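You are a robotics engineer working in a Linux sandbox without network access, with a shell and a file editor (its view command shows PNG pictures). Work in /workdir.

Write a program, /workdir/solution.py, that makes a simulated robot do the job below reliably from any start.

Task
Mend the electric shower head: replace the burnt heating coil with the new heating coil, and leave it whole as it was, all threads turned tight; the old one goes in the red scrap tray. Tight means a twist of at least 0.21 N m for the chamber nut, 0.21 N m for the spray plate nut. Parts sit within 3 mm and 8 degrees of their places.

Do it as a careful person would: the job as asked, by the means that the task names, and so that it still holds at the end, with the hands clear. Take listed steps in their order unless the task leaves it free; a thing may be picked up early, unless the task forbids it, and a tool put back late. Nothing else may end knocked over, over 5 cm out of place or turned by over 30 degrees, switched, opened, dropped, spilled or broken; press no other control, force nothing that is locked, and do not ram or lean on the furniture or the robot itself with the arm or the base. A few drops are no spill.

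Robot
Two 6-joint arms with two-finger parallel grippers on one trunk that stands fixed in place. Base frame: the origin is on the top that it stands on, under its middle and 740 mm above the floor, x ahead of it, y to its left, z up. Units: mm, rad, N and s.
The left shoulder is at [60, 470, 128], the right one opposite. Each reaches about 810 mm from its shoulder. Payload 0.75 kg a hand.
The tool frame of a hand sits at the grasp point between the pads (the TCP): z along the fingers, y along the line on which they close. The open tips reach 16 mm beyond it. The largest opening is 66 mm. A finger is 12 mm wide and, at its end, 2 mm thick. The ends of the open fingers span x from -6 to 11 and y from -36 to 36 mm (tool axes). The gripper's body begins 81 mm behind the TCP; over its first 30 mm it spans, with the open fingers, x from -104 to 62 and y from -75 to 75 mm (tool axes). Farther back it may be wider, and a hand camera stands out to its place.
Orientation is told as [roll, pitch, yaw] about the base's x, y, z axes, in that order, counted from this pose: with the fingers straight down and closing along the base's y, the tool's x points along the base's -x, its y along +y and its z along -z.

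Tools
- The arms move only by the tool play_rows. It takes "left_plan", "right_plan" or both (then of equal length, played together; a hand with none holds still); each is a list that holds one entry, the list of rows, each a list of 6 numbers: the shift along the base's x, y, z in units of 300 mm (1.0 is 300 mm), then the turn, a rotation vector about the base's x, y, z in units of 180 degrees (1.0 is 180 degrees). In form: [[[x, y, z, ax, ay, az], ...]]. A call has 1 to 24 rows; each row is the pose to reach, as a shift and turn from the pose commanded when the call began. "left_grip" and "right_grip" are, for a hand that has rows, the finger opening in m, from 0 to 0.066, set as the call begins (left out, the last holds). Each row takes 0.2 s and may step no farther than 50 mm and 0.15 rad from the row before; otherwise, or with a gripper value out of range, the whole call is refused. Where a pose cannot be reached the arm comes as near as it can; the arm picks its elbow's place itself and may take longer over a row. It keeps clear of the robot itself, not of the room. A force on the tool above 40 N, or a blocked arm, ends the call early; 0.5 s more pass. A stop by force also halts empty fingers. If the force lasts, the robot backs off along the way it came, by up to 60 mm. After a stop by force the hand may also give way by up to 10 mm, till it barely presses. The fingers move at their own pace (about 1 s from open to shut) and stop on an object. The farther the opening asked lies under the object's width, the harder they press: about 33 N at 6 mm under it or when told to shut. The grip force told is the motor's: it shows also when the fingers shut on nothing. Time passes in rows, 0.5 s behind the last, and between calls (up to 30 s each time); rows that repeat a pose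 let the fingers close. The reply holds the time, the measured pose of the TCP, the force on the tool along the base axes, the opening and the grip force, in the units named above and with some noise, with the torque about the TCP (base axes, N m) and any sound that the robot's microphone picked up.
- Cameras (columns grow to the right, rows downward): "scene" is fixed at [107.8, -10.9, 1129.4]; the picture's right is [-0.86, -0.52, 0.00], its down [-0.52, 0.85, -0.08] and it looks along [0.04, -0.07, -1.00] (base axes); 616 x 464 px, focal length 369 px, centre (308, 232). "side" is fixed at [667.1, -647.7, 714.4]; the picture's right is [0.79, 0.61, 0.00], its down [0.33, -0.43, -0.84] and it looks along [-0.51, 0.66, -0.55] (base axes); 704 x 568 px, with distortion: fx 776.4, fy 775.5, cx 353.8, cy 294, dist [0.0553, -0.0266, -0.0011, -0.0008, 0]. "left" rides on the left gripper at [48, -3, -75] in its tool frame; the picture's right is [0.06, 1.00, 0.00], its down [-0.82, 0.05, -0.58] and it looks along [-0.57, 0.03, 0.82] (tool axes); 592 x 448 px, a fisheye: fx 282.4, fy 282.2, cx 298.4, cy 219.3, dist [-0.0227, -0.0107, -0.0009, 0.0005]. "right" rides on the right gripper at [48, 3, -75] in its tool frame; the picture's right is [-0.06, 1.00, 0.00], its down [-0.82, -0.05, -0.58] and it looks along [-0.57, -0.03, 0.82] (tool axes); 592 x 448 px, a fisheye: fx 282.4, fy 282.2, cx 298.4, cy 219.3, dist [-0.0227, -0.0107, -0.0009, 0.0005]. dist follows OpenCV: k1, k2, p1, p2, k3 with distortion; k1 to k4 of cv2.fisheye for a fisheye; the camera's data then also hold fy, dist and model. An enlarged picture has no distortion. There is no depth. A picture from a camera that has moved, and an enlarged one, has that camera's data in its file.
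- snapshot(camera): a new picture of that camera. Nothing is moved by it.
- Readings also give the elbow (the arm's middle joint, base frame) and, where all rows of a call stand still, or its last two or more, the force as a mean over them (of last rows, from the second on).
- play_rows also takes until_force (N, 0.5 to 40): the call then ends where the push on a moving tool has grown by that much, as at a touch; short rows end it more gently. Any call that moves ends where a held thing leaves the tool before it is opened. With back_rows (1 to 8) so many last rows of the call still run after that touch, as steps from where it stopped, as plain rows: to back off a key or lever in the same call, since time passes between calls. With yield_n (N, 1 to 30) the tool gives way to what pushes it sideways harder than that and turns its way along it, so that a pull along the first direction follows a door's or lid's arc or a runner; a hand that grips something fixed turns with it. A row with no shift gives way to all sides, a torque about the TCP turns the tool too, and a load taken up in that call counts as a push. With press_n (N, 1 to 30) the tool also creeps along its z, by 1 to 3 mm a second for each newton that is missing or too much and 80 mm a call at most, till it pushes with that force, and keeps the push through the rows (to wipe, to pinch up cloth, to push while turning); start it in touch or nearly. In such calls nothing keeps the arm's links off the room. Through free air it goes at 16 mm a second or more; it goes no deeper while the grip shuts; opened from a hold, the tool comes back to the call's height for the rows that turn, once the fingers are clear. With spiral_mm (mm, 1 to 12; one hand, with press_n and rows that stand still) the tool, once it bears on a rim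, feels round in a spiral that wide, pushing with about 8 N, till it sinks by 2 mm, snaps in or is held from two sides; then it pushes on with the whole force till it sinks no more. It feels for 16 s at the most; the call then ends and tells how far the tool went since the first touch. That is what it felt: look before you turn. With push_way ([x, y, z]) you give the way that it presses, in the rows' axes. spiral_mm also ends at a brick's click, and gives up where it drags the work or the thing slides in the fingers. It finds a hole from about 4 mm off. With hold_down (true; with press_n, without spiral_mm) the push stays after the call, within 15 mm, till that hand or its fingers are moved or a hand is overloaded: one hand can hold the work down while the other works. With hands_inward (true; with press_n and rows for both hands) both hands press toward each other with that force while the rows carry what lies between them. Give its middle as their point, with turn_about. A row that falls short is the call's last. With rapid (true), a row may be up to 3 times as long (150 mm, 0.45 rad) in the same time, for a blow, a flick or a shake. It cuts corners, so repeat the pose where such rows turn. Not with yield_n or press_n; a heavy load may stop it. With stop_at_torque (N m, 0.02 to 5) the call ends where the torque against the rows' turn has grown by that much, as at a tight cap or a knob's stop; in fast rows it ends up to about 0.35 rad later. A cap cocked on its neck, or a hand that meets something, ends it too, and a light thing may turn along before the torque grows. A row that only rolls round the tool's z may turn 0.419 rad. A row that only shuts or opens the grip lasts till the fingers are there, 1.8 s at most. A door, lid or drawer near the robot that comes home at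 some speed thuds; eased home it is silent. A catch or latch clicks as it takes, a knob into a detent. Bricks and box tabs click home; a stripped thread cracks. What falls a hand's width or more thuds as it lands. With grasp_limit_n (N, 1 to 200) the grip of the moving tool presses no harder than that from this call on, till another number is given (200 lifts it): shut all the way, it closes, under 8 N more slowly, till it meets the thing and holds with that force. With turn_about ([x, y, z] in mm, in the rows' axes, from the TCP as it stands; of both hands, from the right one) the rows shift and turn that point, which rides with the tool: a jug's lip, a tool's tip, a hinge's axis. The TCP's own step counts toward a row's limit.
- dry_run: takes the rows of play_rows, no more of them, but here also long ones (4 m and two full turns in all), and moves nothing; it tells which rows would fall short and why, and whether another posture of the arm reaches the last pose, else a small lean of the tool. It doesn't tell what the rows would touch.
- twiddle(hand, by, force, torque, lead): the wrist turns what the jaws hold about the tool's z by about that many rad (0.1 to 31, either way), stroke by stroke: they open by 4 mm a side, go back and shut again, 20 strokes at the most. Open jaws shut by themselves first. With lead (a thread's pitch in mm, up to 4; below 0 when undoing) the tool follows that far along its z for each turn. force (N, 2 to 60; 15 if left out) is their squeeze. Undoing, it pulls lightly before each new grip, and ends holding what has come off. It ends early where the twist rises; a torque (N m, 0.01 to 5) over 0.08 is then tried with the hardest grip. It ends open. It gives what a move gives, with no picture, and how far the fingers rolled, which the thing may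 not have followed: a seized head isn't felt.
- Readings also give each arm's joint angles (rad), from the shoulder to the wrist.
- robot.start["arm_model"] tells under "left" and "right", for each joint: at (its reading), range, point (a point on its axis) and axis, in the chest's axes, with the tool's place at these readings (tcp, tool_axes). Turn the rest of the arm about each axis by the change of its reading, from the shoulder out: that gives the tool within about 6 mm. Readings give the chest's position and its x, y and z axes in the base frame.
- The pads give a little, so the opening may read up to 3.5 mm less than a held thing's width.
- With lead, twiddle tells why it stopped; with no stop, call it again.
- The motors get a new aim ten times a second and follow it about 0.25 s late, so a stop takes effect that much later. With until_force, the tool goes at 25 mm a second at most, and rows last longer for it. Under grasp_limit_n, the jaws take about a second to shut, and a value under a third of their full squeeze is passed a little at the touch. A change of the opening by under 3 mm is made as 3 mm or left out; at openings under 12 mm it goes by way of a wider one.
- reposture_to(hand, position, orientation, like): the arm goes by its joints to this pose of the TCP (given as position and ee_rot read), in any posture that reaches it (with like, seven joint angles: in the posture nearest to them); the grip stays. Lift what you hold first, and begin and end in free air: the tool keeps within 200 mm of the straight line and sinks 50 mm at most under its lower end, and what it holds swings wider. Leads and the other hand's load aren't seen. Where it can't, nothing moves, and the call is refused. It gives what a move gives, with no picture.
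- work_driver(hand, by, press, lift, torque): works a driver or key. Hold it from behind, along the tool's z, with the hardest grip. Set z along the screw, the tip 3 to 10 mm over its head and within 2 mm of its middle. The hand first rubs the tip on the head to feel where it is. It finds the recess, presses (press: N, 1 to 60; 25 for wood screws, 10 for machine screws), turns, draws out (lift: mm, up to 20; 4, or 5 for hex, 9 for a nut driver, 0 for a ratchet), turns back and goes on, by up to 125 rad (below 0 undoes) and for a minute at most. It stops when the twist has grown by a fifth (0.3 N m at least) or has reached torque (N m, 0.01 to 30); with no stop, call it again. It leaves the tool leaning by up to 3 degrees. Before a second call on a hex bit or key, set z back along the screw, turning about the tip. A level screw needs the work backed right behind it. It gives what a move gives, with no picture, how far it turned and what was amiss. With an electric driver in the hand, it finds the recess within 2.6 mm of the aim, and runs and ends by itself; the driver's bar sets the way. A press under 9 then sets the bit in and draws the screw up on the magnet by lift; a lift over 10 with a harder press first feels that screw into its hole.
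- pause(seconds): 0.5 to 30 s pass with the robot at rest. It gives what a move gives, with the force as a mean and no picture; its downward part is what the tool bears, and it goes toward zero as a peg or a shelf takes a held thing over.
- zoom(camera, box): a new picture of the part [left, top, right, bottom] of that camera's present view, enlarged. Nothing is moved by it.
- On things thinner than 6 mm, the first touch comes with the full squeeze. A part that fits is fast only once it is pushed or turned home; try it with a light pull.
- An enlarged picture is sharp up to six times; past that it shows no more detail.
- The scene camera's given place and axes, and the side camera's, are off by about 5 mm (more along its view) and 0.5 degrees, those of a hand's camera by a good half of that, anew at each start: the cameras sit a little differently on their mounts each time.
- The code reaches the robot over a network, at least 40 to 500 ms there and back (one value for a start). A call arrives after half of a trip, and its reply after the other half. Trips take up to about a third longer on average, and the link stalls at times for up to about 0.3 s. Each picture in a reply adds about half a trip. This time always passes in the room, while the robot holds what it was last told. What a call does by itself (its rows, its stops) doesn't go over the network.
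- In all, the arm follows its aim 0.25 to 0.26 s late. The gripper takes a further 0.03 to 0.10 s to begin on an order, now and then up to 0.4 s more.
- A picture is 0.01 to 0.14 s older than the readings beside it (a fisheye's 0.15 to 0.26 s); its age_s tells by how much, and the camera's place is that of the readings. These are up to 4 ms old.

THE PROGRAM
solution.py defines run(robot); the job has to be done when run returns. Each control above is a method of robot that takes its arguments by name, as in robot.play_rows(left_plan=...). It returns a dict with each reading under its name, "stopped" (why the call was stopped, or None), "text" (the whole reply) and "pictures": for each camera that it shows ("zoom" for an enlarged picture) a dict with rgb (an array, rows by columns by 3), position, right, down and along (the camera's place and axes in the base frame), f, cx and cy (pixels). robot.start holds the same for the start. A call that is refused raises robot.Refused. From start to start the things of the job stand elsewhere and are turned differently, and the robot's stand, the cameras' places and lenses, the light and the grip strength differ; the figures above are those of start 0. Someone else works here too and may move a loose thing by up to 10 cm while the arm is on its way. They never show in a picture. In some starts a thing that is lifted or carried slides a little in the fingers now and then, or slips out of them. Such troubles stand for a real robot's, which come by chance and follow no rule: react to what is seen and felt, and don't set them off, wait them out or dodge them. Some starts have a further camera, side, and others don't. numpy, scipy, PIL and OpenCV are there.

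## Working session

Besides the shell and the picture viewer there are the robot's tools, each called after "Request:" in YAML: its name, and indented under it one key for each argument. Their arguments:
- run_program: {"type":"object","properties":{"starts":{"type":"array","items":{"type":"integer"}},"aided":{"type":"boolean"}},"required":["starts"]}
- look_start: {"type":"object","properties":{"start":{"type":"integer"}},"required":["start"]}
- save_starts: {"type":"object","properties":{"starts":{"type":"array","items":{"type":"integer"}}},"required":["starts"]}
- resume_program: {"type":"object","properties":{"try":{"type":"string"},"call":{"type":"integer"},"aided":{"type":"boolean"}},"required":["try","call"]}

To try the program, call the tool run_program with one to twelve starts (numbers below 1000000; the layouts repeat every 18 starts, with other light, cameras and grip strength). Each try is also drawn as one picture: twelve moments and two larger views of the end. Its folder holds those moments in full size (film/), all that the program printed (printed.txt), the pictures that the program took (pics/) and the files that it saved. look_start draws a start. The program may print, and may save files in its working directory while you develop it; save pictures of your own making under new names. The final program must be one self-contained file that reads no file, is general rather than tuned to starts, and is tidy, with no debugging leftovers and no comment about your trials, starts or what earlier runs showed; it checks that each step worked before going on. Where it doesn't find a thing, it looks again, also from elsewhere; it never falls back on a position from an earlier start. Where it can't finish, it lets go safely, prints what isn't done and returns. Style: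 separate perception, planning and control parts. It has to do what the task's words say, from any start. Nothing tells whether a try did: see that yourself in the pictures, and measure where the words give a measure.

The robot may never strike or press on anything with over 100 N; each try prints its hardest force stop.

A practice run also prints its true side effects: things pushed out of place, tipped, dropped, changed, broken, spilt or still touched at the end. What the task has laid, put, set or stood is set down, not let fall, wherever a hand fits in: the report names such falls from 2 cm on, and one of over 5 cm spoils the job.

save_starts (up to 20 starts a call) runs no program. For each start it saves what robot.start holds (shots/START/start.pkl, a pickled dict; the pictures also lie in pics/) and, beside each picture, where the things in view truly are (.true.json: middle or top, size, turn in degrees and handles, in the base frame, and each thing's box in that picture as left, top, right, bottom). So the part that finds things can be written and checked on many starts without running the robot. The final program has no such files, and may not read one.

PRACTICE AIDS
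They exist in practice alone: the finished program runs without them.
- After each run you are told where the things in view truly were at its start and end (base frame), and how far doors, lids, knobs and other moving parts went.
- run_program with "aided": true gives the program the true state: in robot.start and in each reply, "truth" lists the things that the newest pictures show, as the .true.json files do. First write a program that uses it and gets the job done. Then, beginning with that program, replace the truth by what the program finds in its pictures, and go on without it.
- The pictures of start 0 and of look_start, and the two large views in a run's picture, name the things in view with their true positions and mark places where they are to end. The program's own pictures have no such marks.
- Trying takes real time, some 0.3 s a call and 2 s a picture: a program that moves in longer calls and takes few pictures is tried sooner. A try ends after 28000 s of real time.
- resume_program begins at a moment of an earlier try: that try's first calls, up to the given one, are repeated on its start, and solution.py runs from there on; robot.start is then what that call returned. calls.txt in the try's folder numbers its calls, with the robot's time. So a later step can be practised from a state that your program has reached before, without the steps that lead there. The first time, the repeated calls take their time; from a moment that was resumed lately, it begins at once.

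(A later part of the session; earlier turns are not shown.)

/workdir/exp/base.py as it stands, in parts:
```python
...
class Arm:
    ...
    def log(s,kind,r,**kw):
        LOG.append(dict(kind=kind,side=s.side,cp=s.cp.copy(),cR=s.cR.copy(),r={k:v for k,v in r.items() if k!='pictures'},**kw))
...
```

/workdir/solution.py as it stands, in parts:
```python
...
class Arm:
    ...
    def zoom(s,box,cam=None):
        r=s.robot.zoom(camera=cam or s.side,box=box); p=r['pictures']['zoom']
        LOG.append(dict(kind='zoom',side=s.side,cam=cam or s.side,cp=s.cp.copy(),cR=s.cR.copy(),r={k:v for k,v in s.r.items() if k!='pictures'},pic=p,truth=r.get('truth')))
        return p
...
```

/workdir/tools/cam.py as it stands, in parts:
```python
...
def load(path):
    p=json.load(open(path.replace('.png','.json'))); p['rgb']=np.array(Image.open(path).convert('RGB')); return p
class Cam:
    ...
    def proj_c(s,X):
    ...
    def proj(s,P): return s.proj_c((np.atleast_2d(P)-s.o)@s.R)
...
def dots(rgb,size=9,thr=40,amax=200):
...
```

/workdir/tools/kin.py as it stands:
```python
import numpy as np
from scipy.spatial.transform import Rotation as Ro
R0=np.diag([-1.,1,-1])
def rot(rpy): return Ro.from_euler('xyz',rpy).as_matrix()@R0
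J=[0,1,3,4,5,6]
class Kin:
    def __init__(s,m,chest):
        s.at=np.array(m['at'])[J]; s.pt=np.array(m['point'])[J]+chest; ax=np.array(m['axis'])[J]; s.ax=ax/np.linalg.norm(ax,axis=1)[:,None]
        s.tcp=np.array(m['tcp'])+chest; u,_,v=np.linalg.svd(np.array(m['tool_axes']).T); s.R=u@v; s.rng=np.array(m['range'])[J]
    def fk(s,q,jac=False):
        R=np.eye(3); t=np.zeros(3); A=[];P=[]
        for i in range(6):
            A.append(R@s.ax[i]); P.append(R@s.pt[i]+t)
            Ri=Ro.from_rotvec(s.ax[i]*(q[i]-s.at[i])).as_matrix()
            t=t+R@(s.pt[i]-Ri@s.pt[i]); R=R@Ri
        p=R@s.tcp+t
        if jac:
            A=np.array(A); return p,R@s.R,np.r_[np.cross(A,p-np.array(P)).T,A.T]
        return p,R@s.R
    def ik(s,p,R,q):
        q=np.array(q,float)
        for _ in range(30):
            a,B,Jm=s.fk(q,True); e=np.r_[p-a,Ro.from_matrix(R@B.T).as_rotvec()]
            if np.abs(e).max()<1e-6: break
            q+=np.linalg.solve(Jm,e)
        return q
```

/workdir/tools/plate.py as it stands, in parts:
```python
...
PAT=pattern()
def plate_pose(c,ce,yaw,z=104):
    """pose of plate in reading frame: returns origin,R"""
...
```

```bash
cd /workdir; cat > /tmp/fit.py <<'E'
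import sys,pickle; sys.path.insert(0,'tools')
from plate import *
from kin import *
np.set_printoptions(suppress=True,linewidth=220,precision=2)
def rv(w): return cv2.Rodrigues(np.array(w,float))[0]
def model(K,q,x):
    # x: 0:6 joint offs, 6:9 base rot, 9:12 base shift, 12:15 cam rot, 15:18 cam shift, 18:21 sag, 21:29 link twists
    p,R,Jm=K.fk(q,True)
    rad=np.array([0,0,-1.])
    lever=np.array([Jm[2,1],Jm[2,2],Jm[2,4]])/-400
    qq=q+x[:6]; qq[[1,2,4]]+=x[18:21]*lever
    Rr=np.eye(3); t=np.zeros(3)
    for i in range(6):
        Ri=rv(K.ax[i]*(qq[i]-K.at[i]))
        t=t+Rr@(K.pt[i]-Ri@K.pt[i]); Rr=Rr@Ri
        if i<5:
            u=np.cross(K.ax[i],K.ax[i+1])
            if np.linalg.norm(u)<.5: u=K.pt[2]-K.pt[1]
            Ri=rv(u/np.linalg.norm(u)*x[21+i]); t=t+Rr@(K.pt[i+1]-Ri@K.pt[i+1]); Rr=Rr@Ri
    p2=Rr@K.tcp+t; R2=Rr@K.R
    B=rv(x[6:9]); p2=B@(p2-K.pt[0])+K.pt[0]+x[9:12]; R2=B@R2
    return p,R,p2,R2
def truecam(K,e,x):
    c=e['c']; p,R,p2,R2=model(K,e['q'],x)
    o=R.T@(c.o-p); M=R.T@c.R
    return p2+R2@(o+x[15:18]), R2@rv(x[12:15])@M
SETS={'joints':[*range(6),*range(12,18)],'j+sag':[*range(6),*range(12,21)],'j+base':[*range(18)],'all':[*range(26)]}
SIG=np.r_[[.05]*6,[.01]*3,[3]*3,[.01]*3,[4]*3,[.02]*3,[.02]*5]
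res={}
for st in (2,5,9,10,16):
  D=pickle.load(open(f'runs/005_start{st}/log.pkl','rb'))
  T={t['name']:t for t in D['start']['truth']}['spray plate']
  ce=np.array(T['centre'][:2]); yaw=np.radians(T['yaw'])
  for side in ('left','right'):
    K=Kin(D['start']['arm_model'][side],np.array([0,0,128.]))
    V=[]
    for e in D['log']:
        if e['kind'] not in('snap','zoom') or e['side']!=side: continue
        c=Cam(e['pic']); dist=np.linalg.norm(c.o-np.r_[ce,104])
        if e['kind']=='snap' and dist>215: continue
        r=e['r']; q=K.ik(np.array(r[side+'_position']),rot(r[side+'_ee_rot']),np.array(r[side+'_joint angles'])[J])
        V.append(dict(c=c,q=q,d=dots(c.rgb,9 if c.model else 17,25,400),near=e['kind']=='snap'))
    W=np.r_[ce,104]+PAT@rv([0,0,yaw]).T
    for v in V:
        if v['near']:
            o,R,n,rms=plate_pose(v['c'],ce,yaw); uv=v['c'].proj(o+PAT@R.T)
            dd,ii=cKDTree(v['d']).query(uv); v['ok']=dd<.8; v['uv']=v['d'][ii]
            if n<50: del v['ok']
    def fit(idx,x0):
        def f(y):
            x=np.zeros(29); x[idx]=y[:-3]; out=[y[:-3]/SIG[idx]*.5,y[-3:]/[.3,.3,.005]*.5]
            W=np.r_[ce+y[-3:-1],104]+PAT@rv([0,0,yaw+y[-1]]).T
            for v in V:
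                if 'ok' not in v: continue
                o,M=truecam(K,v,x); X=(W[v['ok']]-o)@M
                out.append(((v['c'].proj_c(X)-v['uv'][v['ok']])*(np.linalg.norm(X,axis=1)/v['c'].f[0])[:,None]).ravel())
            return np.concatenate(out)
        s=least_squares(f,np.r_[x0[idx],0,0,0],x_scale=np.r_[SIG[idx],1,1,.01]); x=np.zeros(29); x[idx]=s.x[:-3]
        return x,np.sqrt(np.mean(s.fun[len(idx)+3:]**2))
    x,rms=fit(SETS['all'],np.zeros(29))
    for it in range(3):
      for v in V:
        if v['near']: continue
        o,M=truecam(K,v,x); uv=v['c'].proj_c((W-o)@M); tr=cKDTree(v['d'])
        best=max(((np.exp(-tr.query(uv+[dx,dy])[0]**2/4).sum(),dx,dy) for dx in range(-24,25,2) for dy in range(-24,25,2)))
        dd,ii=tr.query(uv+best[1:])
        if (dd<2.5).sum()>45: v['ok']=dd<2.5; v['uv']=v['d'][ii]
      x,rms=fit(SETS['all'],x)
    print(st,side,sum('ok' in v for v in V),len(V))
    for name,idx in SETS.items():
        x,rms=fit(idx,x)
        print('  %7s rms %.3f'%(name,rms),'j',np.degrees(x[:6]),'cam',np.degrees(x[12:15]),x[15:18],*(['sag',np.degrees(x[18:21])] if 18 in idx else []),*(['base',np.degrees(x[6:9]),x[9:12]] if 6 in idx else []),*(['tw',np.degrees(x[21:26])] if 21 in idx else []))
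    res[st,side]=(K,V,ce,yaw)
pickle.dump(res,open('/tmp/calviews.pkl','wb'))
E
time python3 /tmp/fit.py
```

```text
2 left 15 15
   joints rms 0.230 j [-1.16  0.06  0.18  1.89  1.14 -2.  ] cam [-0.   -0.36 -0.13] [ 0.85 -1.37  2.77]
    j+sag rms 0.183 j [-1.15  0.52  0.23  1.86  1.17 -1.77] cam [ 0.05 -0.6   0.1 ] [ 1.47 -1.09  2.99] sag [-0.36 -0.23  0.5 ]
   j+base rms 0.171 j [-0.93  1.    0.25  1.89  0.81 -1.85] cam [ 0.   -0.04  0.04] [-0.04 -1.24  2.06] base [-1.33 -0.29  0.04] [ 1.39  2.04 -3.33]
      all rms 0.151 j [-0.85  0.89  0.28  1.98  1.04 -1.62] cam [-0.08 -0.35  0.21] [ 0.74 -1.32  2.65] sag [-0.23 -0.27  0.55] base [-0.82 -0.07  0.03] [ 1.29  2.27 -2.6 ] tw [ 0.17  0.12  0.11  0.2  -0.01]
2 right 15 15
   joints rms 0.246 j [ 2.72  0.03  0.21 -4.6  -3.26 -2.15] cam [-0.07  0.28 -0.68] [-0.4   0.98 -2.8 ]
    j+sag rms 0.229 j [ 2.74  0.27  0.34 -4.62 -3.22 -2.16] cam [-0.1   0.13 -0.65] [-0.06  0.93 -2.22] sag [-0.2  -0.33  0.89]
   j+base rms 0.205 j [ 2.   -0.35 -0.01 -4.61 -2.93 -2.35] cam [-0.06  0.1  -0.48] [-0.05  1.16 -2.86] base [0.08 0.3  0.08] [-5.38  2.35 -4.91]
      all rms 0.155 j [ 2.19  0.09  0.31 -4.72 -2.97 -2.51] cam [-0.73  0.01 -0.2 ] [ 0.21 -0.23 -3.08] sag [-0.12 -0.5   0.72] base [ 0.14 -0.34  0.09] [-6.01  2.18 -4.09] tw [-0.58 -0.09  0.23  0.27  0.47]
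5 left 15 15
   joints rms 0.205 j [-0.63 -0.08  0.16  2.07 -0.05 -2.02] cam [-0.01  0.14  0.55] [-1.58 -1.34  0.04]
    j+sag rms 0.190 j [-0.63  0.25  0.01  2.06 -0.01 -2.11] cam [ 0.02 -0.03  0.47] [-1.16 -1.36  0.07] sag [-0.23  0.09 -0.08]
   j+base rms 0.164 j [-0.56  0.56  0.14  2.08 -0.21 -2.28] cam [-0.01  0.33  0.3 ] [-2.22 -1.57 -0.49] base [-1.02 -0.05  0.02] [ 0.14  2.08 -3.69]
      all rms 0.148 j [-0.48  0.74  0.1   2.09 -0.18 -2.3 ] cam [0.13 0.27 0.23] [-2.03 -1.25 -0.46] sag [-0.1  -0.03  0.06] base [-0.97 -0.19  0.02] [-0.22  2.22 -3.28] tw [-0.12  0.04  0.31  0.35  0.13]
5 right 15 15
   joints rms 0.228 j [ 0.85  0.2   0.15 -0.36 -2.13  1.5 ] cam [ 0.25  0.41 -0.14] [-2.37 -1.29 -2.78]
    j+sag rms 0.204 j [ 0.85  0.57 -0.04 -0.36 -2.1   1.34] cam [0.23 0.2  0.03] [-1.89 -1.21 -2.23] sag [-0.32  0.12  0.18]
   j+base rms 0.181 j [ 0.29  0.36  0.   -0.35 -2.04  1.47] cam [ 0.25  0.42 -0.1 ] [-2.6  -1.26 -3.09] base [ 0.65 -0.13  0.01] [-4.57 -0.91 -5.21]
      all rms 0.142 j [ 0.59  0.8   0.03 -0.53 -2.14  1.3 ] cam [-0.08  0.39  0.14] [-2.5  -1.85 -3.17] sag [-0.15 -0.01  0.12] base [ 0.77 -0.45  0.02] [-5.07 -1.07 -4.29] tw [-0.2  -0.29  0.13  0.17  0.05]
9 left 15 15
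   joints rms 0.241 j [-1.35 -0.    0.66  2.39  0.21  1.15] cam [-0.25 -0.05  0.31] [ 2.63 -0.57 -3.48]
    j+sag rms 0.211 j [-1.34  0.37  0.87  2.36  0.25  1.06] cam [-0.2  -0.23  0.21] [ 3.14 -0.55 -3.35] sag [-0.27 -0.44  0.77]
   j+base rms 0.165 j [-1.34  1.11  0.79  2.39 -0.2   0.99] cam [-0.24  0.33  0.17] [ 1.68 -0.7  -4.11] base [-1.31 -0.74  0.05] [-0.21 -0.14 -2.23]
      all rms 0.139 j [-1.4   0.99  0.95  2.47 -0.09  1.08] cam [-0.41  0.15  0.13] [ 2.12 -1.15 -3.37] sag [-0.1  -0.31  0.68] base [-1.06 -0.45  0.06] [-0.01  0.03 -1.41] tw [ 0.25 -0.03 -0.03  0.12 -0.1 ]
9 right 15 15
   joints rms 0.237 j [-0.95 -0.46  0.52  1.94 -0.13 -2.47] cam [-0.03  0.14 -0.26] [-2.08 -0.76  1.04]
    j+sag rms 0.204 j [-0.94 -0.01  0.37  1.93 -0.08 -2.47] cam [-0.07 -0.12 -0.25] [-1.49 -0.83  1.65] sag [-0.35  0.01  0.38]
   j+base rms 0.178 j [-0.42  0.05  0.48  1.96 -0.2  -2.46] cam [ 0.02  0.26 -0.29] [-2.53 -0.63  0.62] base [ 0.99  0.2  -0.02] [ 3.93 -2.05 -4.21]
      all rms 0.152 j [-0.41  0.04  0.47  1.79 -0.11 -2.68] cam [-0.21  0.04 -0.15] [-2.   -1.1   0.86] sag [-0.22 -0.15  0.42] base [ 0.52  0.06 -0.02] [ 3.83 -2.56 -3.33] tw [-0.25  0.11  0.1  -0.08  0.02]
10 left 15 15
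   joints rms 0.241 j [ 1.53  0.34 -0.18 -0.97 -2.44 -0.56] cam [-0.13  0.25  0.17] [-5.66  1.86  4.38]
    j+sag rms 0.229 j [ 1.53  0.61 -0.21 -0.98 -2.43 -0.51] cam [-0.12  0.12  0.21] [-5.34  1.91  4.5 ] sag [-0.22 -0.06  0.18]
   j+base rms 0.196 j [ 0.8   0.7  -0.27 -0.95 -2.47 -0.67] cam [-0.13  0.35  0.06] [-6.07  1.78  4.04] base [-0.81 -0.29 -0.03] [-5.79  0.83 -4.73]
      all rms 0.161 j [ 1.17  1.05 -0.16 -0.78 -2.46 -0.51] cam [-0.02  0.35  0.  ] [-6.04  1.96  3.85] sag [-0.02 -0.22  0.22] base [-1.06 -0.37 -0.05] [-6.17  0.71 -4.7 ] tw [ 0.09  0.52 -0.02  0.31  0.27]
10 right 5 15
   joints rms 0.206 j [-2.15  0.35 -0.48  1.07  5.67 -1.23] cam [-0.27 -0.24 -0.26] [ 1.87 -1.37 -1.39]
    j+sag rms 0.151 j [-2.01  4.19 -0.86  0.75  5.44 -1.3 ] cam [-0.59 -0.55 -0.21] [ 2.57 -1.87 -1.71] sag [-3.13  0.91 -1.72]
   j+base rms 0.165 j [-1.17 -0.52 -0.21  0.79  5.48 -1.32] cam [-0.01  0.34 -0.23] [ 0.22 -0.65 -2.03] base [ 0.3   0.89 -0.05] [ 6.62 -1.84 -7.48]
      all rms 0.085 j [-1.75  2.44 -0.68  1.1   5.22 -2.26] cam [-0.38 -0.08 -0.1 ] [ 1.05 -1.37 -1.  ] sag [-2.42  1.14 -1.68] base [-0.01  0.77 -0.07] [ 0.45 -0.04 -2.98] tw [ 0.29 -0.67 -0.63  0.32 -0.18]
16 left 15 15
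   joints rms 0.220 j [-1.13 -0.54  0.61  2.39  0.22 -1.1 ] cam [-0.33  0.12  0.08] [-0.43  1.68  0.49]
    j+sag rms 0.195 j [-1.12 -0.33  0.85  2.37  0.23 -1.11] cam [-0.29 -0.    0.07] [-0.13  1.74  0.93] sag [-0.18 -0.44  0.9 ]
   j+base rms 0.180 j [-0.63  0.02  0.63  2.4   0.06 -1.04] cam [-0.37  0.29  0.16] [-1.    1.62  0.06] base [-0.93  0.13  0.03] [ 3.52  2.34 -2.85]
      all rms 0.164 j [-0.67  0.13  0.81  2.44  0.03 -0.99] cam [-0.3   0.23  0.12] [-0.86  1.76  0.72] sag [-0.1  -0.3   0.79] base [-0.82  0.11  0.03] [ 3.5   2.78 -1.62] tw [-0.03 -0.04 -0.05  0.05  0.09]
16 right 15 15
   joints rms 0.191 j [ 1.04  0.27  0.22 -1.96 -1.09 -1.63] cam [-0.03  0.5  -0.  ] [ 3.22  1.34 -2.97]
    j+sag rms 0.167 j [ 1.04  0.73 -0.04 -1.97 -1.02 -1.5 ] cam [-0.05  0.26 -0.12] [ 3.83  1.2  -2.78] sag [-0.33  0.18 -0.12]
   j+base rms 0.170 j [ 0.56  0.4   0.13 -1.96 -1.01 -1.62] cam [-0.05  0.5  -0.01] [ 3.17  1.29 -3.11] base [ 0.41 -0.18  0.02] [-3.69  1.58 -3.41]
      all rms 0.136 j [ 0.64  0.56  0.04 -2.22 -0.96 -1.59] cam [-0.31  0.3  -0.04] [ 3.7   0.66 -3.41] sag [-0.21  0.09 -0.25] base [ 0.17 -0.39  0.03] [-3.66  1.51 -2.86] tw [-0.22  0.03  0.06 -0.05 -0.1 ]
real	1m7.173s
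user	1m37.783s
sys	0m0.316s
```

```bash
cd /workdir; cat > /tmp/fit2.py <<'E'
import sys,pickle; sys.path.insert(0,'tools')
src=open('/tmp/fit.py').read(); exec(src[:src.index('res={}')])
res=pickle.load(open('/tmp/calviews.pkl','rb'))
RING=np.repeat([0,1,2],[20,28,36])
for (st,side),(K,V,ce,yaw) in res.items():
  if (st,side)==(10,'right'): continue
  for idx in (SETS['joints'],SETS['j+sag']):
    def f(y):
        x=np.zeros(29); x[idx]=y[:-10]; z=y[-10:]; out=[y[:-10]/SIG[idx]*.5,z[:3]/[.3,.3,.005]*.5]
        W=np.r_[ce+z[:2],104+z[3]]+(PAT*(1+z[4:7][RING])[:,None])@rv([0,0,yaw+z[2]]).T
        for v in V:
            if 'ok' not in v: continue
            o,M=truecam(K,v,x); X=(W[v['ok']]-o)@M
            out.append(((v['c'].proj_c(X)-v['uv'][v['ok']]-(z[7] if v['near'] else z[7])*np.ones(2))*(np.linalg.norm(X,axis=1)/v['c'].f[0])[:,None]).ravel())
        out.append(z[8:])
        return np.concatenate(out)
    s=least_squares(f,np.zeros(len(idx)+10),x_scale=np.r_[SIG[idx],1,1,.01,1,.01,.01,.01,1,1,1]); z=s.x[-10:]; x=np.zeros(29); x[idx]=s.x[:-10]
    print(st,side[0],'rms %.3f'%np.sqrt(np.mean(s.fun[len(idx)+3:]**2)),'z %.1f'%(104+z[3]),(1+z[4:7])*[27.24,35.62,44],'px %.2f'%z[7],'j',np.degrees(x[:6]),'cam',np.degrees(x[12:15]),x[15:18],'sag',np.degrees(x[18:21]))
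E
time python3 /tmp/fit2.py
```

```text
2 l rms 0.128 z 105.7 [27.01 35.29 43.6 ] px 0.82 j [-1.15  0.13 -0.1   1.87  1.44 -1.76] cam [ 0.06 -0.57  0.05] [ 1.19 -1.52  3.35] sag [0. 0. 0.]
2 l rms 0.127 z 106.0 [27.03 35.32 43.63] px 0.82 j [-1.15  0.14 -0.01  1.87  1.45 -1.76] cam [ 0.06 -0.58  0.05] [ 1.28 -1.52  3.19] sag [-0.02 -0.14  0.13]
2 r rms 0.175 z 108.6 [27.07 35.36 43.68] px 0.49 j [ 2.72 -0.17 -0.18 -4.61 -2.8  -2.4 ] cam [-0.1   0.01 -0.44] [ 0.06  0.81 -2.48] sag [0. 0. 0.]
2 r rms 0.174 z 108.4 [27.08 35.38 43.7 ] px 0.47 j [ 2.73 -0.15 -0.03 -4.62 -2.82 -2.41] cam [-0.12  0.01 -0.43] [ 0.07  0.81 -2.34] sag [-0.02 -0.21  0.42]
5 l rms 0.128 z 106.8 [27.06 35.34 43.66] px 0.56 j [-0.62 -0.12 -0.15  2.05  0.32 -2.25] cam [ 0.06 -0.08  0.27] [-1.25 -1.7   0.4 ] sag [0. 0. 0.]
5 l rms 0.124 z 107.2 [27.03 35.3  43.6 ] px 0.67 j [-0.62 -0.23 -0.29  2.06  0.35 -2.24] cam [ 0.04 -0.05  0.27] [-1.33 -1.79  0.21] sag [ 0.08  0.21 -0.5 ]
5 r rms 0.127 z 108.4 [27.04 35.31 43.63] px 0.30 j [ 0.84  0.04 -0.25 -0.36 -1.68  1.3 ] cam [0.2  0.12 0.07] [-2.   -1.4  -2.45] sag [0. 0. 0.]
5 r rms 0.125 z 108.5 [27.04 35.31 43.62] px 0.24 j [ 0.84  0.14 -0.5  -0.36 -1.66  1.3 ] cam [0.2  0.07 0.08] [-1.91 -1.36 -2.43] sag [-0.08  0.31 -0.43]
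9 l rms 0.164 z 104.0 [27.05 35.33 43.64] px 1.17 j [-1.34  0.19  0.46  2.38  0.4   1.01] cam [-0.21 -0.18  0.09] [ 3.06 -1.32 -2.72] sag [0. 0. 0.]
9 l rms 0.162 z 104.0 [27.07 35.36 43.68] px 1.20 j [-1.34  0.14  0.73  2.37  0.38  1.02] cam [-0.2  -0.15  0.1 ] [ 3.05 -1.32 -2.75] sag [ 0.03 -0.36  0.54]
9 r rms 0.138 z 107.0 [27.05 35.33 43.65] px 1.14 j [-0.94 -0.48  0.16  1.94  0.26 -2.55] cam [-0.07 -0.1  -0.18] [-1.39 -1.36  1.61] sag [0. 0. 0.]
9 r rms 0.137 z 106.8 [27.05 35.33 43.65] px 1.12 j [-0.94 -0.49  0.19  1.94  0.24 -2.55] cam [-0.07 -0.09 -0.17] [-1.44 -1.35  1.76] sag [ 0.01 -0.04  0.15]
10 l rms 0.152 z 107.5 [27.04 35.33 43.64] px 0.82 j [ 1.52  0.25 -0.53 -0.97 -2.07 -0.65] cam [-0.1   0.    0.05] [-5.17  1.41  4.82] sag [0. 0. 0.]
10 l rms 0.149 z 108.2 [27.04 35.32 43.63] px 1.01 j [ 1.52  0.11 -0.49 -0.97 -2.01 -0.63] cam [-0.1   0.06  0.06] [-5.18  1.3   4.28] sag [ 0.11 -0.06 -0.28]
16 l rms 0.142 z 105.9 [27.06 35.35 43.68] px 0.92 j [-1.12 -0.51  0.35  2.38  0.5  -1.11] cam [-0.29 -0.08  0.  ] [0.05 1.18 1.08] sag [0. 0. 0.]
16 l rms 0.139 z 105.6 [27.04 35.33 43.65] px 1.01 j [-1.12 -0.69  0.62  2.38  0.48 -1.11] cam [-0.29  0.02  0.  ] [-0.18  1.12  1.2 ] sag [ 0.16 -0.33  0.52]
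16 r rms 0.112 z 105.9 [27.12 35.41 43.74] px 1.11 j [ 1.04  0.28 -0.04 -1.96 -0.81 -1.59] cam [-0.06  0.34 -0.07] [ 3.82  0.64 -2.44] sag [0. 0. 0.]
16 r rms 0.109 z 106.2 [27.14 35.44 43.77] px 1.07 j [ 1.04  0.36 -0.12 -1.97 -0.79 -1.53] cam [-0.06  0.29 -0.12] [ 4.    0.62 -2.67] sag [-0.08  0.08 -0.24]
real	0m17.122s
user	0m27.271s
sys	0m0.166s
```

```bash
cd /workdir; cat > /tmp/a.py <<'E'
import sys,pickle; sys.path.insert(0,'tools')
from kin import *
np.set_printoptions(suppress=True,linewidth=200,precision=1)
allr={0:[],1:[],2:[],3:[],4:[],5:[]}
for run in ('004_start2','004_start5','004_start9','005_start2','005_start5','005_start9','005_start10','005_start16'):
  D=pickle.load(open(f'runs/{run}/log.pkl','rb'))
  for side in ('left','right'):
    K=Kin(D['start']['arm_model'][side],np.array([0,0,128.]))
    prev=None; rows={j:[] for j in range(6)}
    for e in D['log']:
        if e['kind']!='rows' or e['side']!=side: continue
        r=e['r']; q=np.array(r[side+'_joint angles'])[J]
        qm=K.ik(np.array(r[side+'_position']),rot(r[side+'_ee_rot']),q); qc=K.ik(e['cp'],e['cR'],q)
        if prev is not None:
            d=e['cp']-prev[0]; w=Ro.from_matrix(e['cR']@prev[1].T).as_rotvec()
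            qb=K.ik(e['cp']-d*.1,Ro.from_rotvec(-w*.1).as_matrix()@e['cR'],qc)
            dq=qm-prev[2]
            p,R,Jm=K.fk(qm,True)
            for j in range(6):
                if abs(dq[j])>.03 and np.sign(qc-qb)[j]==np.sign(dq[j]) and abs(qc-qb)[j]>.003: rows[j].append((np.sign(dq[j]),(qm-qc)[j]*1000,-Jm[2,j]/400)); allr[j].append(rows[j][-1])
        prev=(e['cp'],e['cR'],qm)
    o=[]
    for j in range(6):
        a=np.array(rows[j]); 
        if len(a)<3 or len(set(a[:,0]))<2: o.append('   --     '); continue
        o.append('%5.1f %5.1f'%((a[a[:,0]>0,1].mean()+a[a[:,0]<0,1].mean())/2,(-a[a[:,0]>0,1].mean()+a[a[:,0]<0,1].mean())/2))
    print(run,side[0],' | '.join(o))
for j in range(6):
    a=np.array(allr[j]); A=np.c_[np.ones(len(a)),a[:,2],-a[:,0],-a[:,0]*np.abs(a[:,2])]
    x=np.linalg.lstsq(A,a[:,1],rcond=None)[0]; print(j,len(a),x,np.std(A@x-a[:,1]).round(1),np.percentile(a[:,2],[5,95]).round(2))
E
python3 /tmp/a.py
```

```text
004_start2 l   1.2   2.1 |   6.5   9.1 |  11.8   7.8 |  -1.3   5.0 |  -5.7   3.5 |  -0.4   1.9
004_start2 r  -3.6   1.0 |   6.8  13.2 |  13.1  10.5 |   9.2   4.3 |  -4.1   3.6 |  -3.7   2.9
004_start5 l   2.3   3.0 |   8.2  13.5 |  14.1   9.0 |  -0.8   5.5 |  -7.7   3.8 |   0.6   4.6
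004_start5 r   1.1   3.2 |   4.3  12.8 |  12.7   8.8 |   2.9   3.3 |  -5.9   4.3 |   2.1   2.0
004_start9 l  -1.0   1.5 |   1.4  11.0 |  18.1   6.9 |   1.9   2.6 | -11.2   3.1 |  -0.1   3.6
004_start9 r  -1.0   1.8 |   3.9  11.5 |  12.9   7.2 |   4.5   4.7 |  -5.7   2.5 |  -2.1   4.0
005_start2 l  -3.3   2.4 |   1.7  11.0 |  10.2   8.3 |   0.8   3.3 |  -5.2   3.0 |  -2.2   0.3
005_start2 r   0.9  -0.7 |   5.9  12.6 |  12.4  11.2 |   5.4   2.4 |  -3.7   2.9 |   0.9   3.0
005_start5 l  -0.9   2.1 |   3.3  10.3 |  10.3   9.1 |  -1.4   3.2 |  -5.1   5.4 |   1.2   1.5
005_start5 r   0.0  -0.6 |   1.7   9.3 |   7.8   7.7 |   1.3   2.8 |  -1.0   2.3 |   0.9  -0.3
005_start9 l   1.0  -1.8 |  -1.0  11.7 |   9.9   9.0 |  -1.3   3.5 |  -3.9   3.7 |   2.5  -2.2
005_start9 r  -1.9  -2.0 |   2.5  12.9 |   7.0  12.0 |   3.7   3.8 |  -1.4   3.5 |  -2.6   1.4
005_start10 l  -0.7   0.8 |   4.3  11.5 |   7.0   8.9 |   0.5   2.5 |  -2.6   3.3 |   0.5   0.3
005_start10 r  -1.2  -0.7 |   1.3  10.8 |  12.3   8.1 |   5.7   3.1 |  -3.5   3.8 |   0.0   1.0
005_start16 l  -0.1  -0.0 |   1.0  10.2 |   6.3   7.3 |  -0.9   2.1 |  -2.6   2.3 |   0.7  -0.8
005_start16 r  -3.3   0.2 |   2.6  12.9 |  10.5   6.4 |   4.6   3.5 |  -4.1   4.1 |  -1.1   1.2
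0 132 [-0.8  0.   0.6  0. ] 5.0 [-0.  0.]
1 169 [-9.5 13.5  2.8  9.5] 4.1 [0.5 1.2]
2 196 [ 17.2  -8.6  45.3 -49.2] 6.9 [0.7 0.9]
3 50 [  2.2  77.7   2.2 -61.9] 3.0 [-0.1  0.1]
4 196 [ -4.9  43.7   4.5 -37.7] 6.3 [-0.1  0.1]
5 163 [    -0.4 -33075.7      0.4 111652.4] 4.6 [-0.  0.]
```

```bash
cd /workdir; mkdir -p src; cat > src/10_geometry.py <<'E'
import cv2
import numpy as np
from scipy import ndimage
from scipy.optimize import least_squares
from scipy.spatial import cKDTree

# =============================================================================
# Geometry (mm, rad; base frame unless told otherwise)
# =============================================================================

UP = np.array([0.0, 0.0, 1.0])
FINGERS_DOWN = np.diag([-1.0, 1.0, -1.0])


class Trouble(Exception):
    """A step has failed in a way that its caller has to deal with."""


def norm(v):
    return float(np.linalg.norm(v))


def unit(v):
    return np.asarray(v, float) / max(norm(v), 1e-12)


def wrap(angle, period=2 * np.pi):
    return (angle + period / 2) % period - period / 2


def at_height(xy, z):
    return np.array([xy[0], xy[1], z], float)


def heading(angle):
    return np.array([np.cos(angle), np.sin(angle), 0.0])


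def bearing(v):
    return float(np.arctan2(v[1], v[0]))


def turn(vector):
    """Rotation matrix of a rotation vector."""
    return cv2.Rodrigues(np.array(vector, float))[0]


def turn_vector(matrix):
    """Rotation vector of a rotation matrix."""
    skew = np.array([matrix[2, 1] - matrix[1, 2], matrix[0, 2] - matrix[2, 0], matrix[1, 0] - matrix[0, 1]]) / 2
    angle = np.arctan2(norm(skew), (np.trace(matrix) - 1) / 2)
    return unit(skew) * angle if angle < 3 else cv2.Rodrigues(matrix)[0].ravel()


def turn_onto(a, b):
    """The least rotation that takes direction a to direction b."""
    return turn(unit(np.cross(a, b)) * angle_between(a, b))


def angle_between(a, b):
    return float(np.arctan2(norm(np.cross(a, b)), np.dot(a, b)))


def orthonormal(matrix):
    u, _, v = np.linalg.svd(np.array(matrix, float))
    return u @ v


class Pose:
    """A rigid placement: origin p and axes R (as columns)."""

    def __init__(self, p, R=np.eye(3)):
        self.p, self.R = np.array(p, float), np.array(R, float)

    def __mul__(self, other):
        return Pose(self.R @ other.p + self.p, self.R @ other.R)

    def inverse(self):
        return Pose(-self.R.T @ self.p, self.R.T)

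    def apply(self, points):
        return np.asarray(points) @ self.R.T + self.p

    def shifted(self, shift):
        return Pose(self.p + shift, self.R)

    def towards(self, other, share):
        swing = turn_vector(other.R @ self.R.T)
        return Pose(self.p + share * (other.p - self.p), turn(share * swing) @ self.R)

    @property
    def axis(self):
        return self.R[:, 2]


def tool_axes(yaw, pitch=0.0, roll=0.0):
    """Tool axes: turned by yaw from fingers-down, fingers raised forward by pitch, rolled about them."""
    return turn(UP * yaw) @ turn([0, -pitch, 0]) @ FINGERS_DOWN @ turn(UP * roll)


class Kinematics:
    """The joint chain of one arm, as its motors read it."""

    JOINTS = [0, 1, 3, 4, 5, 6]

    def __init__(self, model, chest):
        self.zero = np.array(model["at"])[self.JOINTS]
        self.points = np.array(model["point"])[self.JOINTS] + chest
        self.axes = np.array([unit(a) for a in np.array(model["axis"])[self.JOINTS]])
        self.limits = np.array(model["range"])[self.JOINTS]
        self.home = Pose(np.array(model["tcp"]) + chest, orthonormal(model["tool_axes"]).T)

    def chain(self, q):
        """The tool's pose, and each joint's point and axis."""
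        R, t = np.eye(3), np.zeros(3)
        points, axes = np.empty((6, 3)), np.empty((6, 3))
        for i in range(6):
            points[i], axes[i] = R @ self.points[i] + t, R @ self.axes[i]
            R = R @ turn(self.axes[i] * (q[i] - self.zero[i]))
            t = points[i] - R @ self.points[i]
        return Pose(t, R) * self.home, points, axes

    def forward(self, q):
        return self.chain(q)[0]

    def jacobian(self, q):
        pose, points, axes = self.chain(q)
        return pose, np.vstack([np.cross(axes, pose.p - points).T, axes.T])

    def inverse(self, goal, seed):
        """Joint angles near the seed that give the pose, or None."""
        q = np.array(seed, float)
        weights = np.array([1, 1, 1, 300, 300, 300.0])
        for _ in range(60):
            pose, jacobian = self.jacobian(q)
            error = np.r_[goal.p - pose.p, turn_vector(goal.R @ pose.R.T)] * weights
            if np.abs(error).max() < 1e-3:
                return q
            jacobian = jacobian * weights[:, None]
            step = np.linalg.solve(jacobian.T @ jacobian + np.eye(6), jacobian.T @ error)
            q += step / max(1.0, np.abs(step).max() / 0.4)
            q[2] = max(q[2], 0.2)
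        return None

    def allows(self, q, margin=0.06):
        """Whether the joints are within their ranges and the elbow is clearly bent."""
        return (q is not None and q[2] > 0.25 + margin
                and bool(np.all((q > self.limits[:, 0] + margin) & (q < self.limits[:, 1] - margin))))


class View:
    """A picture with its lens and the camera's pose (x right, y down, z along the view)."""

    def __init__(self, picture):
        self.rgb = np.ascontiguousarray(picture["rgb"], np.uint8)
        self.pose = Pose(picture["position"], orthonormal([picture["right"], picture["down"], picture["along"]]).T)
        self.focal = np.array([picture["f"], picture.get("fy", picture["f"])], float)
        self.centre = np.array([picture["cx"], picture["cy"]], float) - 0.5
        self.model = picture.get("model")
        self.dist = np.array(picture.get("dist", []), float)
        self.size = np.array(self.rgb.shape[1::-1])
        self.tool = None  # for a hand's camera: the tool's true pose

    def _fisheye_gain(self, theta):
        return 1 + sum(k * theta ** (2 * i + 2) for i, k in enumerate(self.dist))

    def project_local(self, points):
        points = np.asarray(points, float)
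        if self.model == "fisheye":
            radius = np.hypot(points[..., :1], points[..., 1:2]) + 1e-12
            theta = np.arctan2(radius, points[..., 2:])
            flat = points[..., :2] * theta * self._fisheye_gain(np.minimum(theta, 1.4)) / radius
        else:
            flat = points[..., :2] / np.maximum(points[..., 2:], 1e-3)
            if self.dist.size:
                square = np.minimum((flat ** 2).sum(-1, keepdims=True), 1.0)
                flat = flat * (1 + self.dist[0] * square + self.dist[1] * square ** 2)
        return flat * self.focal + self.centre

    def project(self, points):
        return self.project_local((np.asarray(points, float) - self.pose.p) @ self.pose.R)

    def rays(self, pixels):
        flat = (np.asarray(pixels, float) - self.centre) / self.focal
        radius = np.linalg.norm(flat, axis=-1, keepdims=True) + 1e-12
        if self.model == "fisheye":
            theta = radius
            for _ in range(6):
                theta = radius / self._fisheye_gain(theta)
        else:
            gain = 1 + self.dist[0] * radius ** 2 + self.dist[1] * radius ** 4 if self.dist.size else 1
            theta = np.arctan(radius / gain)
        return np.concatenate([flat * np.sin(theta) / radius, np.cos(theta)], -1) @ self.pose.R.T

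    def on_level(self, pixels, z):
        """Where the pixels' rays meet the level plane at height z."""
        rays = self.rays(pixels)
        return self.pose.p + rays * (z - self.pose.p[2]) / np.minimum(rays[..., 2:], -1e-3)

    def shows(self, pixels, margin=2):
        return np.all((pixels >= margin) & (pixels <= self.size - 1 - margin), axis=-1)

    def scale_at(self, point):
        """Pixels per mm at a point."""
        ray = np.asarray(point) - self.pose.p
        across = unit(np.cross(ray, self.pose.R[:, 1]))
        return norm(self.project(point + across) - self.project(point))

    def box_round(self, centre, radius):
        """The part of the picture that holds a ball, as zoom takes it."""
        pixel, half = self.project(centre), radius * self.scale_at(centre)
        low = np.clip(pixel - half, 0, self.size - 20)
        high = np.clip(pixel + half, low + 19, self.size - 1)
        return [float(v) for v in (*low, *high)]
E
cat > src/20_holes.py <<'E'


# =============================================================================
# Perception: the spray plate's holes, and the arms' calibration on them
# =============================================================================

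PLATE_TOP = 105.0
HOLE_RINGS = np.array([27.05, 35.33, 43.65])
HOLES = np.array([radius * heading(2 * np.pi * k / count)
                  for radius, count in zip(HOLE_RINGS, (20, 28, 36)) for k in range(count)])


def find_dark_dots(view, size):
    """Centres of dark dots, under size pixels wide, on a light ground."""
    grey = cv2.cvtColor(view.rgb, cv2.COLOR_RGB2GRAY)
    size = int(size) | 1
    ground = cv2.morphologyEx(grey, cv2.MORPH_CLOSE, cv2.getStructuringElement(cv2.MORPH_ELLIPSE, (size, size)))
    depth = 1 - grey / np.maximum(ground, 1.0)
    count, labels, stats, _ = cv2.connectedComponentsWithStats(((depth > 0.14) & (ground > 90)).astype(np.uint8))
    kept = [i for i in range(1, count) if max(stats[i, 2:4]) < size]
    if not kept:
        return np.empty((0, 2))
    weights = np.maximum(depth - 0.05, 0)
    return np.array(ndimage.center_of_mass(weights, ndimage.grey_dilation(labels, 3), kept))[:, ::-1]


def find_plate_holes(view, guess, reach):
    """The plate's face near a guessed pose: its pose, and the holes matched (model points, pixels); or None."""
    dots = find_dark_dots(view, max(7, 4.5 * view.scale_at(guess.p)))
    rays = view.rays(dots)

    def on_face(face):
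        along = np.dot(face.p - view.pose.p, face.axis) / (rays @ face.axis)
        return face.inverse().apply(view.pose.p + rays * along[:, None])[:, :2]

    def ring_error(radii):
        return radii - HOLE_RINGS[np.abs(radii[..., None] - HOLE_RINGS).argmin(-1)]

    def varied(face, x):
        return Pose(face.p + x[:3], turn(x[3:]) @ face.R)

    near = np.linalg.norm(on_face(guess), axis=1) < reach + 50
    dots, rays = dots[near], rays[near]
    if len(dots) < 30:
        return None
    steps = np.arange(-reach, reach + 1, 1.5)
    centres = np.stack(np.meshgrid(steps, steps), -1).reshape(-1, 2)
    radii = np.linalg.norm(on_face(guess)[None] - centres[:, None], axis=2)
    votes = [(np.exp(-ring_error(radii / scale) ** 2 / 2).sum(1), scale) for scale in np.arange(0.88, 1.13, 0.03)]
    score, scale = max(votes, key=lambda vote: vote[0].max())
    centre = guess.apply(np.r_[centres[score.argmax()], 0])
    face = Pose(view.pose.p + (centre - view.pose.p) / scale, guess.R)
    units = [1, 1, 1, 0.01, 0.01, 0.01]
    for softness in (1.0, 0.3):
        fit = least_squares(lambda x: np.r_[ring_error(np.linalg.norm(on_face(varied(face, x)), axis=1)), x[3:]],
                            np.zeros(6), loss="cauchy", f_scale=softness, x_scale=units, max_nfev=25)
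        face = varied(face, fit.x)
    tree, flat = cKDTree(HOLES[:, :2]), on_face(face)
    spin = min(np.radians(np.arange(-45, 45, 0.5)),
               key=lambda a: np.minimum(tree.query(flat @ turn(UP * a)[:2, :2])[0], 2).sum())
    face = Pose(face.p, face.R @ turn(UP * spin))
    for tolerance in (1.5, 0.7):
        miss, index = tree.query(on_face(face))
        good = miss < tolerance
        if good.sum() < 30:
            return None
        points, pixels = HOLES[index[good]], dots[good]
        fit = least_squares(lambda x: (view.project(varied(face, x).apply(points)) - pixels).ravel(),
                            np.zeros(6), loss="soft_l1", f_scale=0.3, x_scale=units, max_nfev=25)
        face = varied(face, fit.x)
    return face, points, pixels


class Calibration:
    """How an arm truly stands: joint offsets, shift of its foot, and its camera's seat on the hand."""

    SPREAD = np.r_[0.03, 0.008, 0.008, 0.05, 0.05, 0.04, [2.5] * 3, [0.006] * 3, [3.0] * 3]

    def __init__(self, kinematics, mount):
        self.kinematics, self.told_mount = kinematics, mount
        self.errors = np.zeros(15)
        self.sightings = []

    @property
    def mount(self):
        return Pose(self.told_mount.p + self.errors[12:], turn(self.errors[9:12]) @ self.told_mount.R)

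    def tool(self, q):
        """The tool's true pose at these readings."""
        return self.kinematics.forward(q + self.errors[:6]).shifted(self.errors[6:9])

    def joints(self, tool, seed):
        """The readings at which the tool truly has this pose, or None."""
        q = self.kinematics.inverse(tool.shifted(-self.errors[6:9]), seed + self.errors[:6])
        return None if q is None else q - self.errors[:6]

    def refit(self, plate, plate_spread):
        """Fit the errors to all sightings of the level plate; gives its pose and the worst view's misfit."""
        yaw = bearing(plate.R[:, 0])

        def face_of(x):
            return Pose(plate.p + np.r_[x[15:17], 0], turn(UP * (yaw + x[17])))

        def misfits(x):
            self.errors = x[:15]
            for q, view, points, pixels in self.sightings:
                local = ((self.tool(q) * self.mount).inverse() * face_of(x)).apply(points)
                yield (view.project_local(local) - pixels).ravel() * norm(local.mean(0)) / view.focal[0]

        spread = np.r_[self.SPREAD, plate_spread, plate_spread, 0.3]
        fit = least_squares(lambda x: np.concatenate([0.5 * x / spread, *misfits(x)]),
                            np.r_[self.errors, 0, 0, 0], x_scale=spread, max_nfev=15)
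        return face_of(fit.x), max(float(np.sqrt(np.mean(m ** 2))) for m in misfits(fit.x))
E
cat > src/50_arm.py <<'E'


# =============================================================================
# Control: one arm
# =============================================================================

OPEN = 66.0


class Arm:
    """Moves a hand to true poses, allowing for the calibration and for the joints' friction."""

    SAG = np.array([0, 4.5, 11, 1.5, -4.5, 0]) / 1000  # where a joint rests, from its aim
    PLAY = np.array([2, 11.5, 8.5, 3.3, 3.8, 2]) / 1000  # how far friction lets it trail, either way

    def __init__(self, robot, side):
        start = robot.start
        self.robot, self.side = robot, side
        self.kinematics = Kinematics(start["arm_model"][side], np.array(start["chest position"]))
        self.shoulder = self.kinematics.points[1]
        self._read(start)
        self.aim = self.q - self.SAG
        told = self.kinematics.home.inverse() * View(start["pictures"][side]).pose
        self.calibration = Calibration(self.kinematics, told)

    def _read(self, reply):
        roll, pitch, yaw = reply[self.side + "_ee_rot"]
        told = Pose(reply[self.side + "_position"],
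                    turn([0, 0, yaw]) @ turn([0, pitch, 0]) @ turn([roll, 0, 0]) @ FINGERS_DOWN)
        angles = np.array(reply[self.side + "_joint angles"])[Kinematics.JOINTS]
        self.q = self._joints_at(told, angles)
        self.width = reply[self.side + "_width"]
        self.reply = reply

    def _joints_at(self, told, seed):
        q = self.kinematics.inverse(told, seed)
        return q if q is not None and np.abs(q - seed).max() < 0.08 else seed

    @property
    def pose(self):
        return self.calibration.tool(self.q)

    def facing(self, point):
        """The yaw at which the hand faces away from its shoulder."""
        return bearing(np.asarray(point)[:2] - self.shoulder[:2])

    # --- pictures

    def look(self, box=None):
        """A picture of the hand's camera, or of a part of it enlarged, with the camera's true pose."""
        if box is None:
            view = View(self.robot.snapshot(camera=self.side)["pictures"][self.side])
        else:
            view = View(self.robot.zoom(camera=self.side, box=box)["pictures"]["zoom"])
        self.q = view.q = self._joints_at(view.pose * self.calibration.told_mount.inverse(), self.q)
        view.tool = self.pose
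        view.pose = view.tool * self.calibration.mount
        return view

    # --- calls

    def call(self, name, **arguments):
        """Run a control that steers the hand by itself."""
        self._read(getattr(self.robot, name)(**arguments))
        self.aim = self.q - self.SAG
        return self.reply

    def _play(self, aims, grip=None, **options):
        """Play joint aims as rows; tells whether all of them ran."""
        for first in range(0, len(aims), 24):
            origin, rows = self.kinematics.forward(self.aim), []
            for aim in aims[first:first + 24]:
                pose = self.kinematics.forward(aim)
                rows.append([*map(float, (pose.p - origin.p) / 300),
                             *map(float, turn_vector(pose.R @ origin.R.T) / np.pi)])
            options[self.side + "_plan"] = [rows]
            if grip is not None:
                options[self.side + "_grip"] = float(np.clip(grip, 0, OPEN)) / 1000
            self._read(self.robot.play_rows(**options))
            self.aim = aim
            if self.reply["stopped"] or "out of reach" in self.reply["text"]:
                self.aim = self.q - self.SAG
                return False
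        return True

    def _trail(self):
        return np.clip(self.q - self.aim - self.SAG, -self.PLAY, self.PLAY)

    def path(self, poses, pace, start=None):
        """Joint readings along straight lines through the poses, pace mm apart; None if out of reach."""
        q = self.aim + self.SAG + self._trail() if start is None else start
        origin, path = self.calibration.tool(q), [q]
        for goal in poses:
            swing = norm(turn_vector(goal.R @ origin.R.T))
            count = int(np.ceil(max(norm(goal.p - origin.p) / pace, swing / min(0.11, pace / 80), 1)))
            for k in range(1, count + 1):
                q = self.calibration.joints(origin.towards(goal, k / count), q)
                if not self.kinematics.allows(q, 0.02 if k == count else -0.04) or np.abs(q - path[-1]).max() > 0.6:
                    return None
                path.append(q)
            origin = goal
        return path

    def follow(self, path, grip=None, touching=False, **options):
        """Run along joint readings, each joint's aim leading it by its play."""
        trail, aims = self._trail(), []
        for before, after in zip(path, path[1:]):
            trail = np.clip(trail - 6 * (after - before), -self.PLAY, self.PLAY)
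            aims.append(after - self.SAG - trail)
        done = self._play(aims + aims[-1:], grip, **options)
        if done and not touching:
            driven = (np.abs(trail) >= self.PLAY) & (np.abs(self.q - path[0]) > 0.004)
            self.aim = self.q - self.SAG - np.where(driven, (trail + self._trail()) / 2, self._trail())
        return done

    def move(self, *poses, pace=25.0, **options):
        """Go along straight lines through the poses; tells whether nothing cut the move short."""
        path = self.path(poses, pace)
        if path is None:
            raise Trouble(f"the {self.side} hand can't reach {poses[-1].p.round()}")
        return self.follow(path, **options)

    def settle(self, goal, across=0.4, height=1.0, tilt=0.015, tries=6, point=np.zeros(3), touching=False):
        """Correct the pose until a point of the tool frame is where the goal has it."""
        for attempt in range(tries + 1):
            pose = self.pose
            miss = goal.apply(point) - pose.apply(point)
            lean = angle_between(pose.axis, goal.axis)
            if norm(miss[:2]) < across and abs(miss[2]) < height and lean < tilt:
                return True
            if attempt == tries:
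                return False
            step = self.calibration.joints(goal, self.q)
            if step is None:
                return False
            step = step - self.q
            if abs(miss[2]) < height and lean < tilt and goal.axis[2] < -0.9:
                swing = self._wrist_step(miss, point)
                if angle_between(self.calibration.tool(self.q + swing).axis, goal.axis) < tilt:
                    step = swing
            step[np.abs(step) < 0.0006] = 0
            aim = np.where(step == 0, self.aim, self.q + step - self.SAG + np.sign(step) * self.PLAY)
            before = self.q
            if not self._play([(self.aim + aim) / 2, aim, aim]):
                return False
            if not touching:
                moved = np.abs(self.q - before) > np.maximum(0.5 * np.abs(step), 0.001)
                trail = np.where(step == 0, self._trail(), -np.sign(step) * self.PLAY)
                self.aim = self.q - self.SAG - np.where(moved, (trail + self._trail()) / 2, trail)

    def _wrist_step(self, miss, point):
        """A small level shift made by the wrist alone, which sticks less than shoulder and elbow."""
        pose, jacobian = self.kinematics.jacobian(self.q + self.calibration.errors[:6])
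        levers = jacobian[:3, 3:5] + np.cross(jacobian[3:, 3:5].T, pose.R @ point).T
        step = np.zeros(6)
        step[3:5] = np.linalg.solve(levers[:2], miss[:2])
        return step

    def grip(self, opening, force=None):
        """Set the fingers' opening with the hand at rest."""
        options = {} if force is None else {"grasp_limit_n": float(force)}
        self._play([self.aim], opening, **options)
        for _ in range(4):
            before = self.width
            if abs(before - opening) < 1.5:
                break
            self._play([self.aim] * 2)
            if abs(self.width - before) < 0.3:
                break
        return self.width
E
cat > exp/dev.py <<'E'


# ---- development logging
import pickle as _pk, time as _time, traceback as _tb, os as _os
np.set_printoptions(suppress=True, precision=2, linewidth=220)
class _Rec:
    def __init__(s, robot):
        s._r = robot; s.start = robot.start; s.Refused = robot.Refused; s.log = []; s.n = 0; s.f = open('trace.txt', 'w'); s.truth = {}; s.t = 0
        s._truth(robot.start)
    def _truth(s, r):
        for t in r.get('truth') or []: s.truth[t['name']] = t
    def say(s, *a):
        print(f'[{s.n} {s.t:.0f}s]', *a, file=s.f, flush=True)
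    def __getattr__(s, name):
        def f(**kw):
            r = getattr(s._r, name)(**kw); s.n += 1; s._truth(r); s.t = r.get('time_s', s.t)
            pics = {k: {a: b for a, b in p.items() if a != 'rgb'} for k, p in r.get('pictures', {}).items()}
            s.log.append((s.n, name, kw, {**{k: v for k, v in r.items() if k != 'pictures'}, 'pictures': pics}))
            x = [l for l in r['text'].split('\n') if not l.startswith(('left_', 'right_', 'chest', 'time_s', 'left joints', 'right joints', 'taken')) and 'it has an f' not in l]
            if x or r['stopped']: s.say('  <%s>' % name, r['stopped'] or '', x)
            return r
        return f
    def dump(s):
        _pk.dump(dict(log=s.log, start={k: v for k, v in s.start.items() if k != 'pictures'}), open('log.pkl', 'wb'))
def run(robot):
    global say, REC
    REC = _Rec(robot); say = REC.say
    try:
        experiment(REC)
    except Exception:
        say(_tb.format_exc()); print(_tb.format_exc()[-600:])
    finally:
        REC.dump()
E
cat > exp/common.py <<'E'


def survey(arm, plate, spread):
    """calibration views"""
    cal=arm.calibration
    for back, aside, z, yaw, pitch, lean in [(70,0,225,0,0,0),(20,0,190,0,0,0),(0,0,175,0.8,0,0),(0,0,175,-0.8,0,0),(0,0,175,0,0.3,0),(20,0,175,0,-0.2,0),(0,0,175,0,0,0.3),(0,0,175,0,0,-0.2),(130,0,260,0,0.2,0),(200,80,200,0,0,0),(230,-60,240,0,0,0)]:
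        f=arm.facing(plate.p)
        far=max(0,norm(plate.p[:2]-arm.shoulder[:2])-back-500)
        p=at_height(plate.p-(back+far)*heading(f)+aside*heading(f+np.pi/2),z)
        sg=1 if arm.side=='left' else -1
        R=turn(heading(f)*lean*-sg)@tool_axes(arm.facing(p)+yaw,pitch)
        arm.move(Pose(p,R))
        view=arm.look()
        if norm(view.pose.p-plate.p)>190: view=arm.look(view.box_round(plate.p,75))
        found=find_plate_holes(view,plate,30)
        if not found: say('no holes'); continue
        face,points,pixels=found
        cal.sightings.append((view.q,view,points,pixels))
        plate,worst=cal.refit(plate,spread)
        say(len(points),face.p,plate.p,'%.2f'%worst,np.degrees(cal.errors[:6]),cal.errors[6:9],np.degrees(cal.errors[9:12]),cal.errors[12:])
    return plate
def goto(arm,goal,pace=25,**kw):
    arm.move(goal,pace=pace); n=REC.n; e0=arm.pose.p-goal.p
    ok=arm.settle(goal,**kw)
    say('goto',goal.p,'first',e0,'then',arm.pose.p-goal.p,'tilt %.2f'%np.degrees(angle_between(arm.pose.axis,goal.axis)),ok,REC.n-n)
def tr(*names):
    for n,t in REC.truth.items():
        if any(k in n for k in names): say('   truth',n,t.get('centre'),t.get('yaw'),t.get('tilt'),t['size'],t.get('foot_top_z'))
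E
cat > exp/e1.py <<'E'


def experiment(robot):
    L=Arm(robot,'left'); 
    T=robot.truth['spray plate']
    plate=Pose(at_height(T['centre'],PLATE_TOP),turn(UP*np.radians(T['yaw'])))
    plate=survey(L,plate,0.3)
    f=L.facing(plate.p); R=tool_axes(f)
    goto(L,Pose(at_height(plate.p,175),R))
    v=L.look(); face=find_plate_holes(v,plate,10)[0]; say('face',face.p,face.axis)
    for z in (155,134):
        goto(L,Pose(at_height(face.p,z),R),pace=8)
        v=L.look(); x=find_plate_holes(v,plate,10); say('face',x and x[0].p)
    say('width',L.grip(0,15),L.pose.p-face.p); v=L.look(); tr('body','nut')
    for k in range(3):
        r=L.call('twiddle',hand='left',by=-6.0,force=25,torque=0.6,lead=-1.0)
        say(r['text']); say(L.pose.p-face.p,L.width); v=L.look(); tr('body','nut')
E
cat > build.sh <<'E'
#!/bin/bash
# usage: build.sh experiment.py
cd /workdir; cat src/*.py exp/dev.py exp/common.py "$@" > solution.py; python3 -c "import ast;ast.parse(open('solution.py').read())"
E
chmod +x build.sh; ./build.sh exp/e1.py
```

```text
(no output)
```

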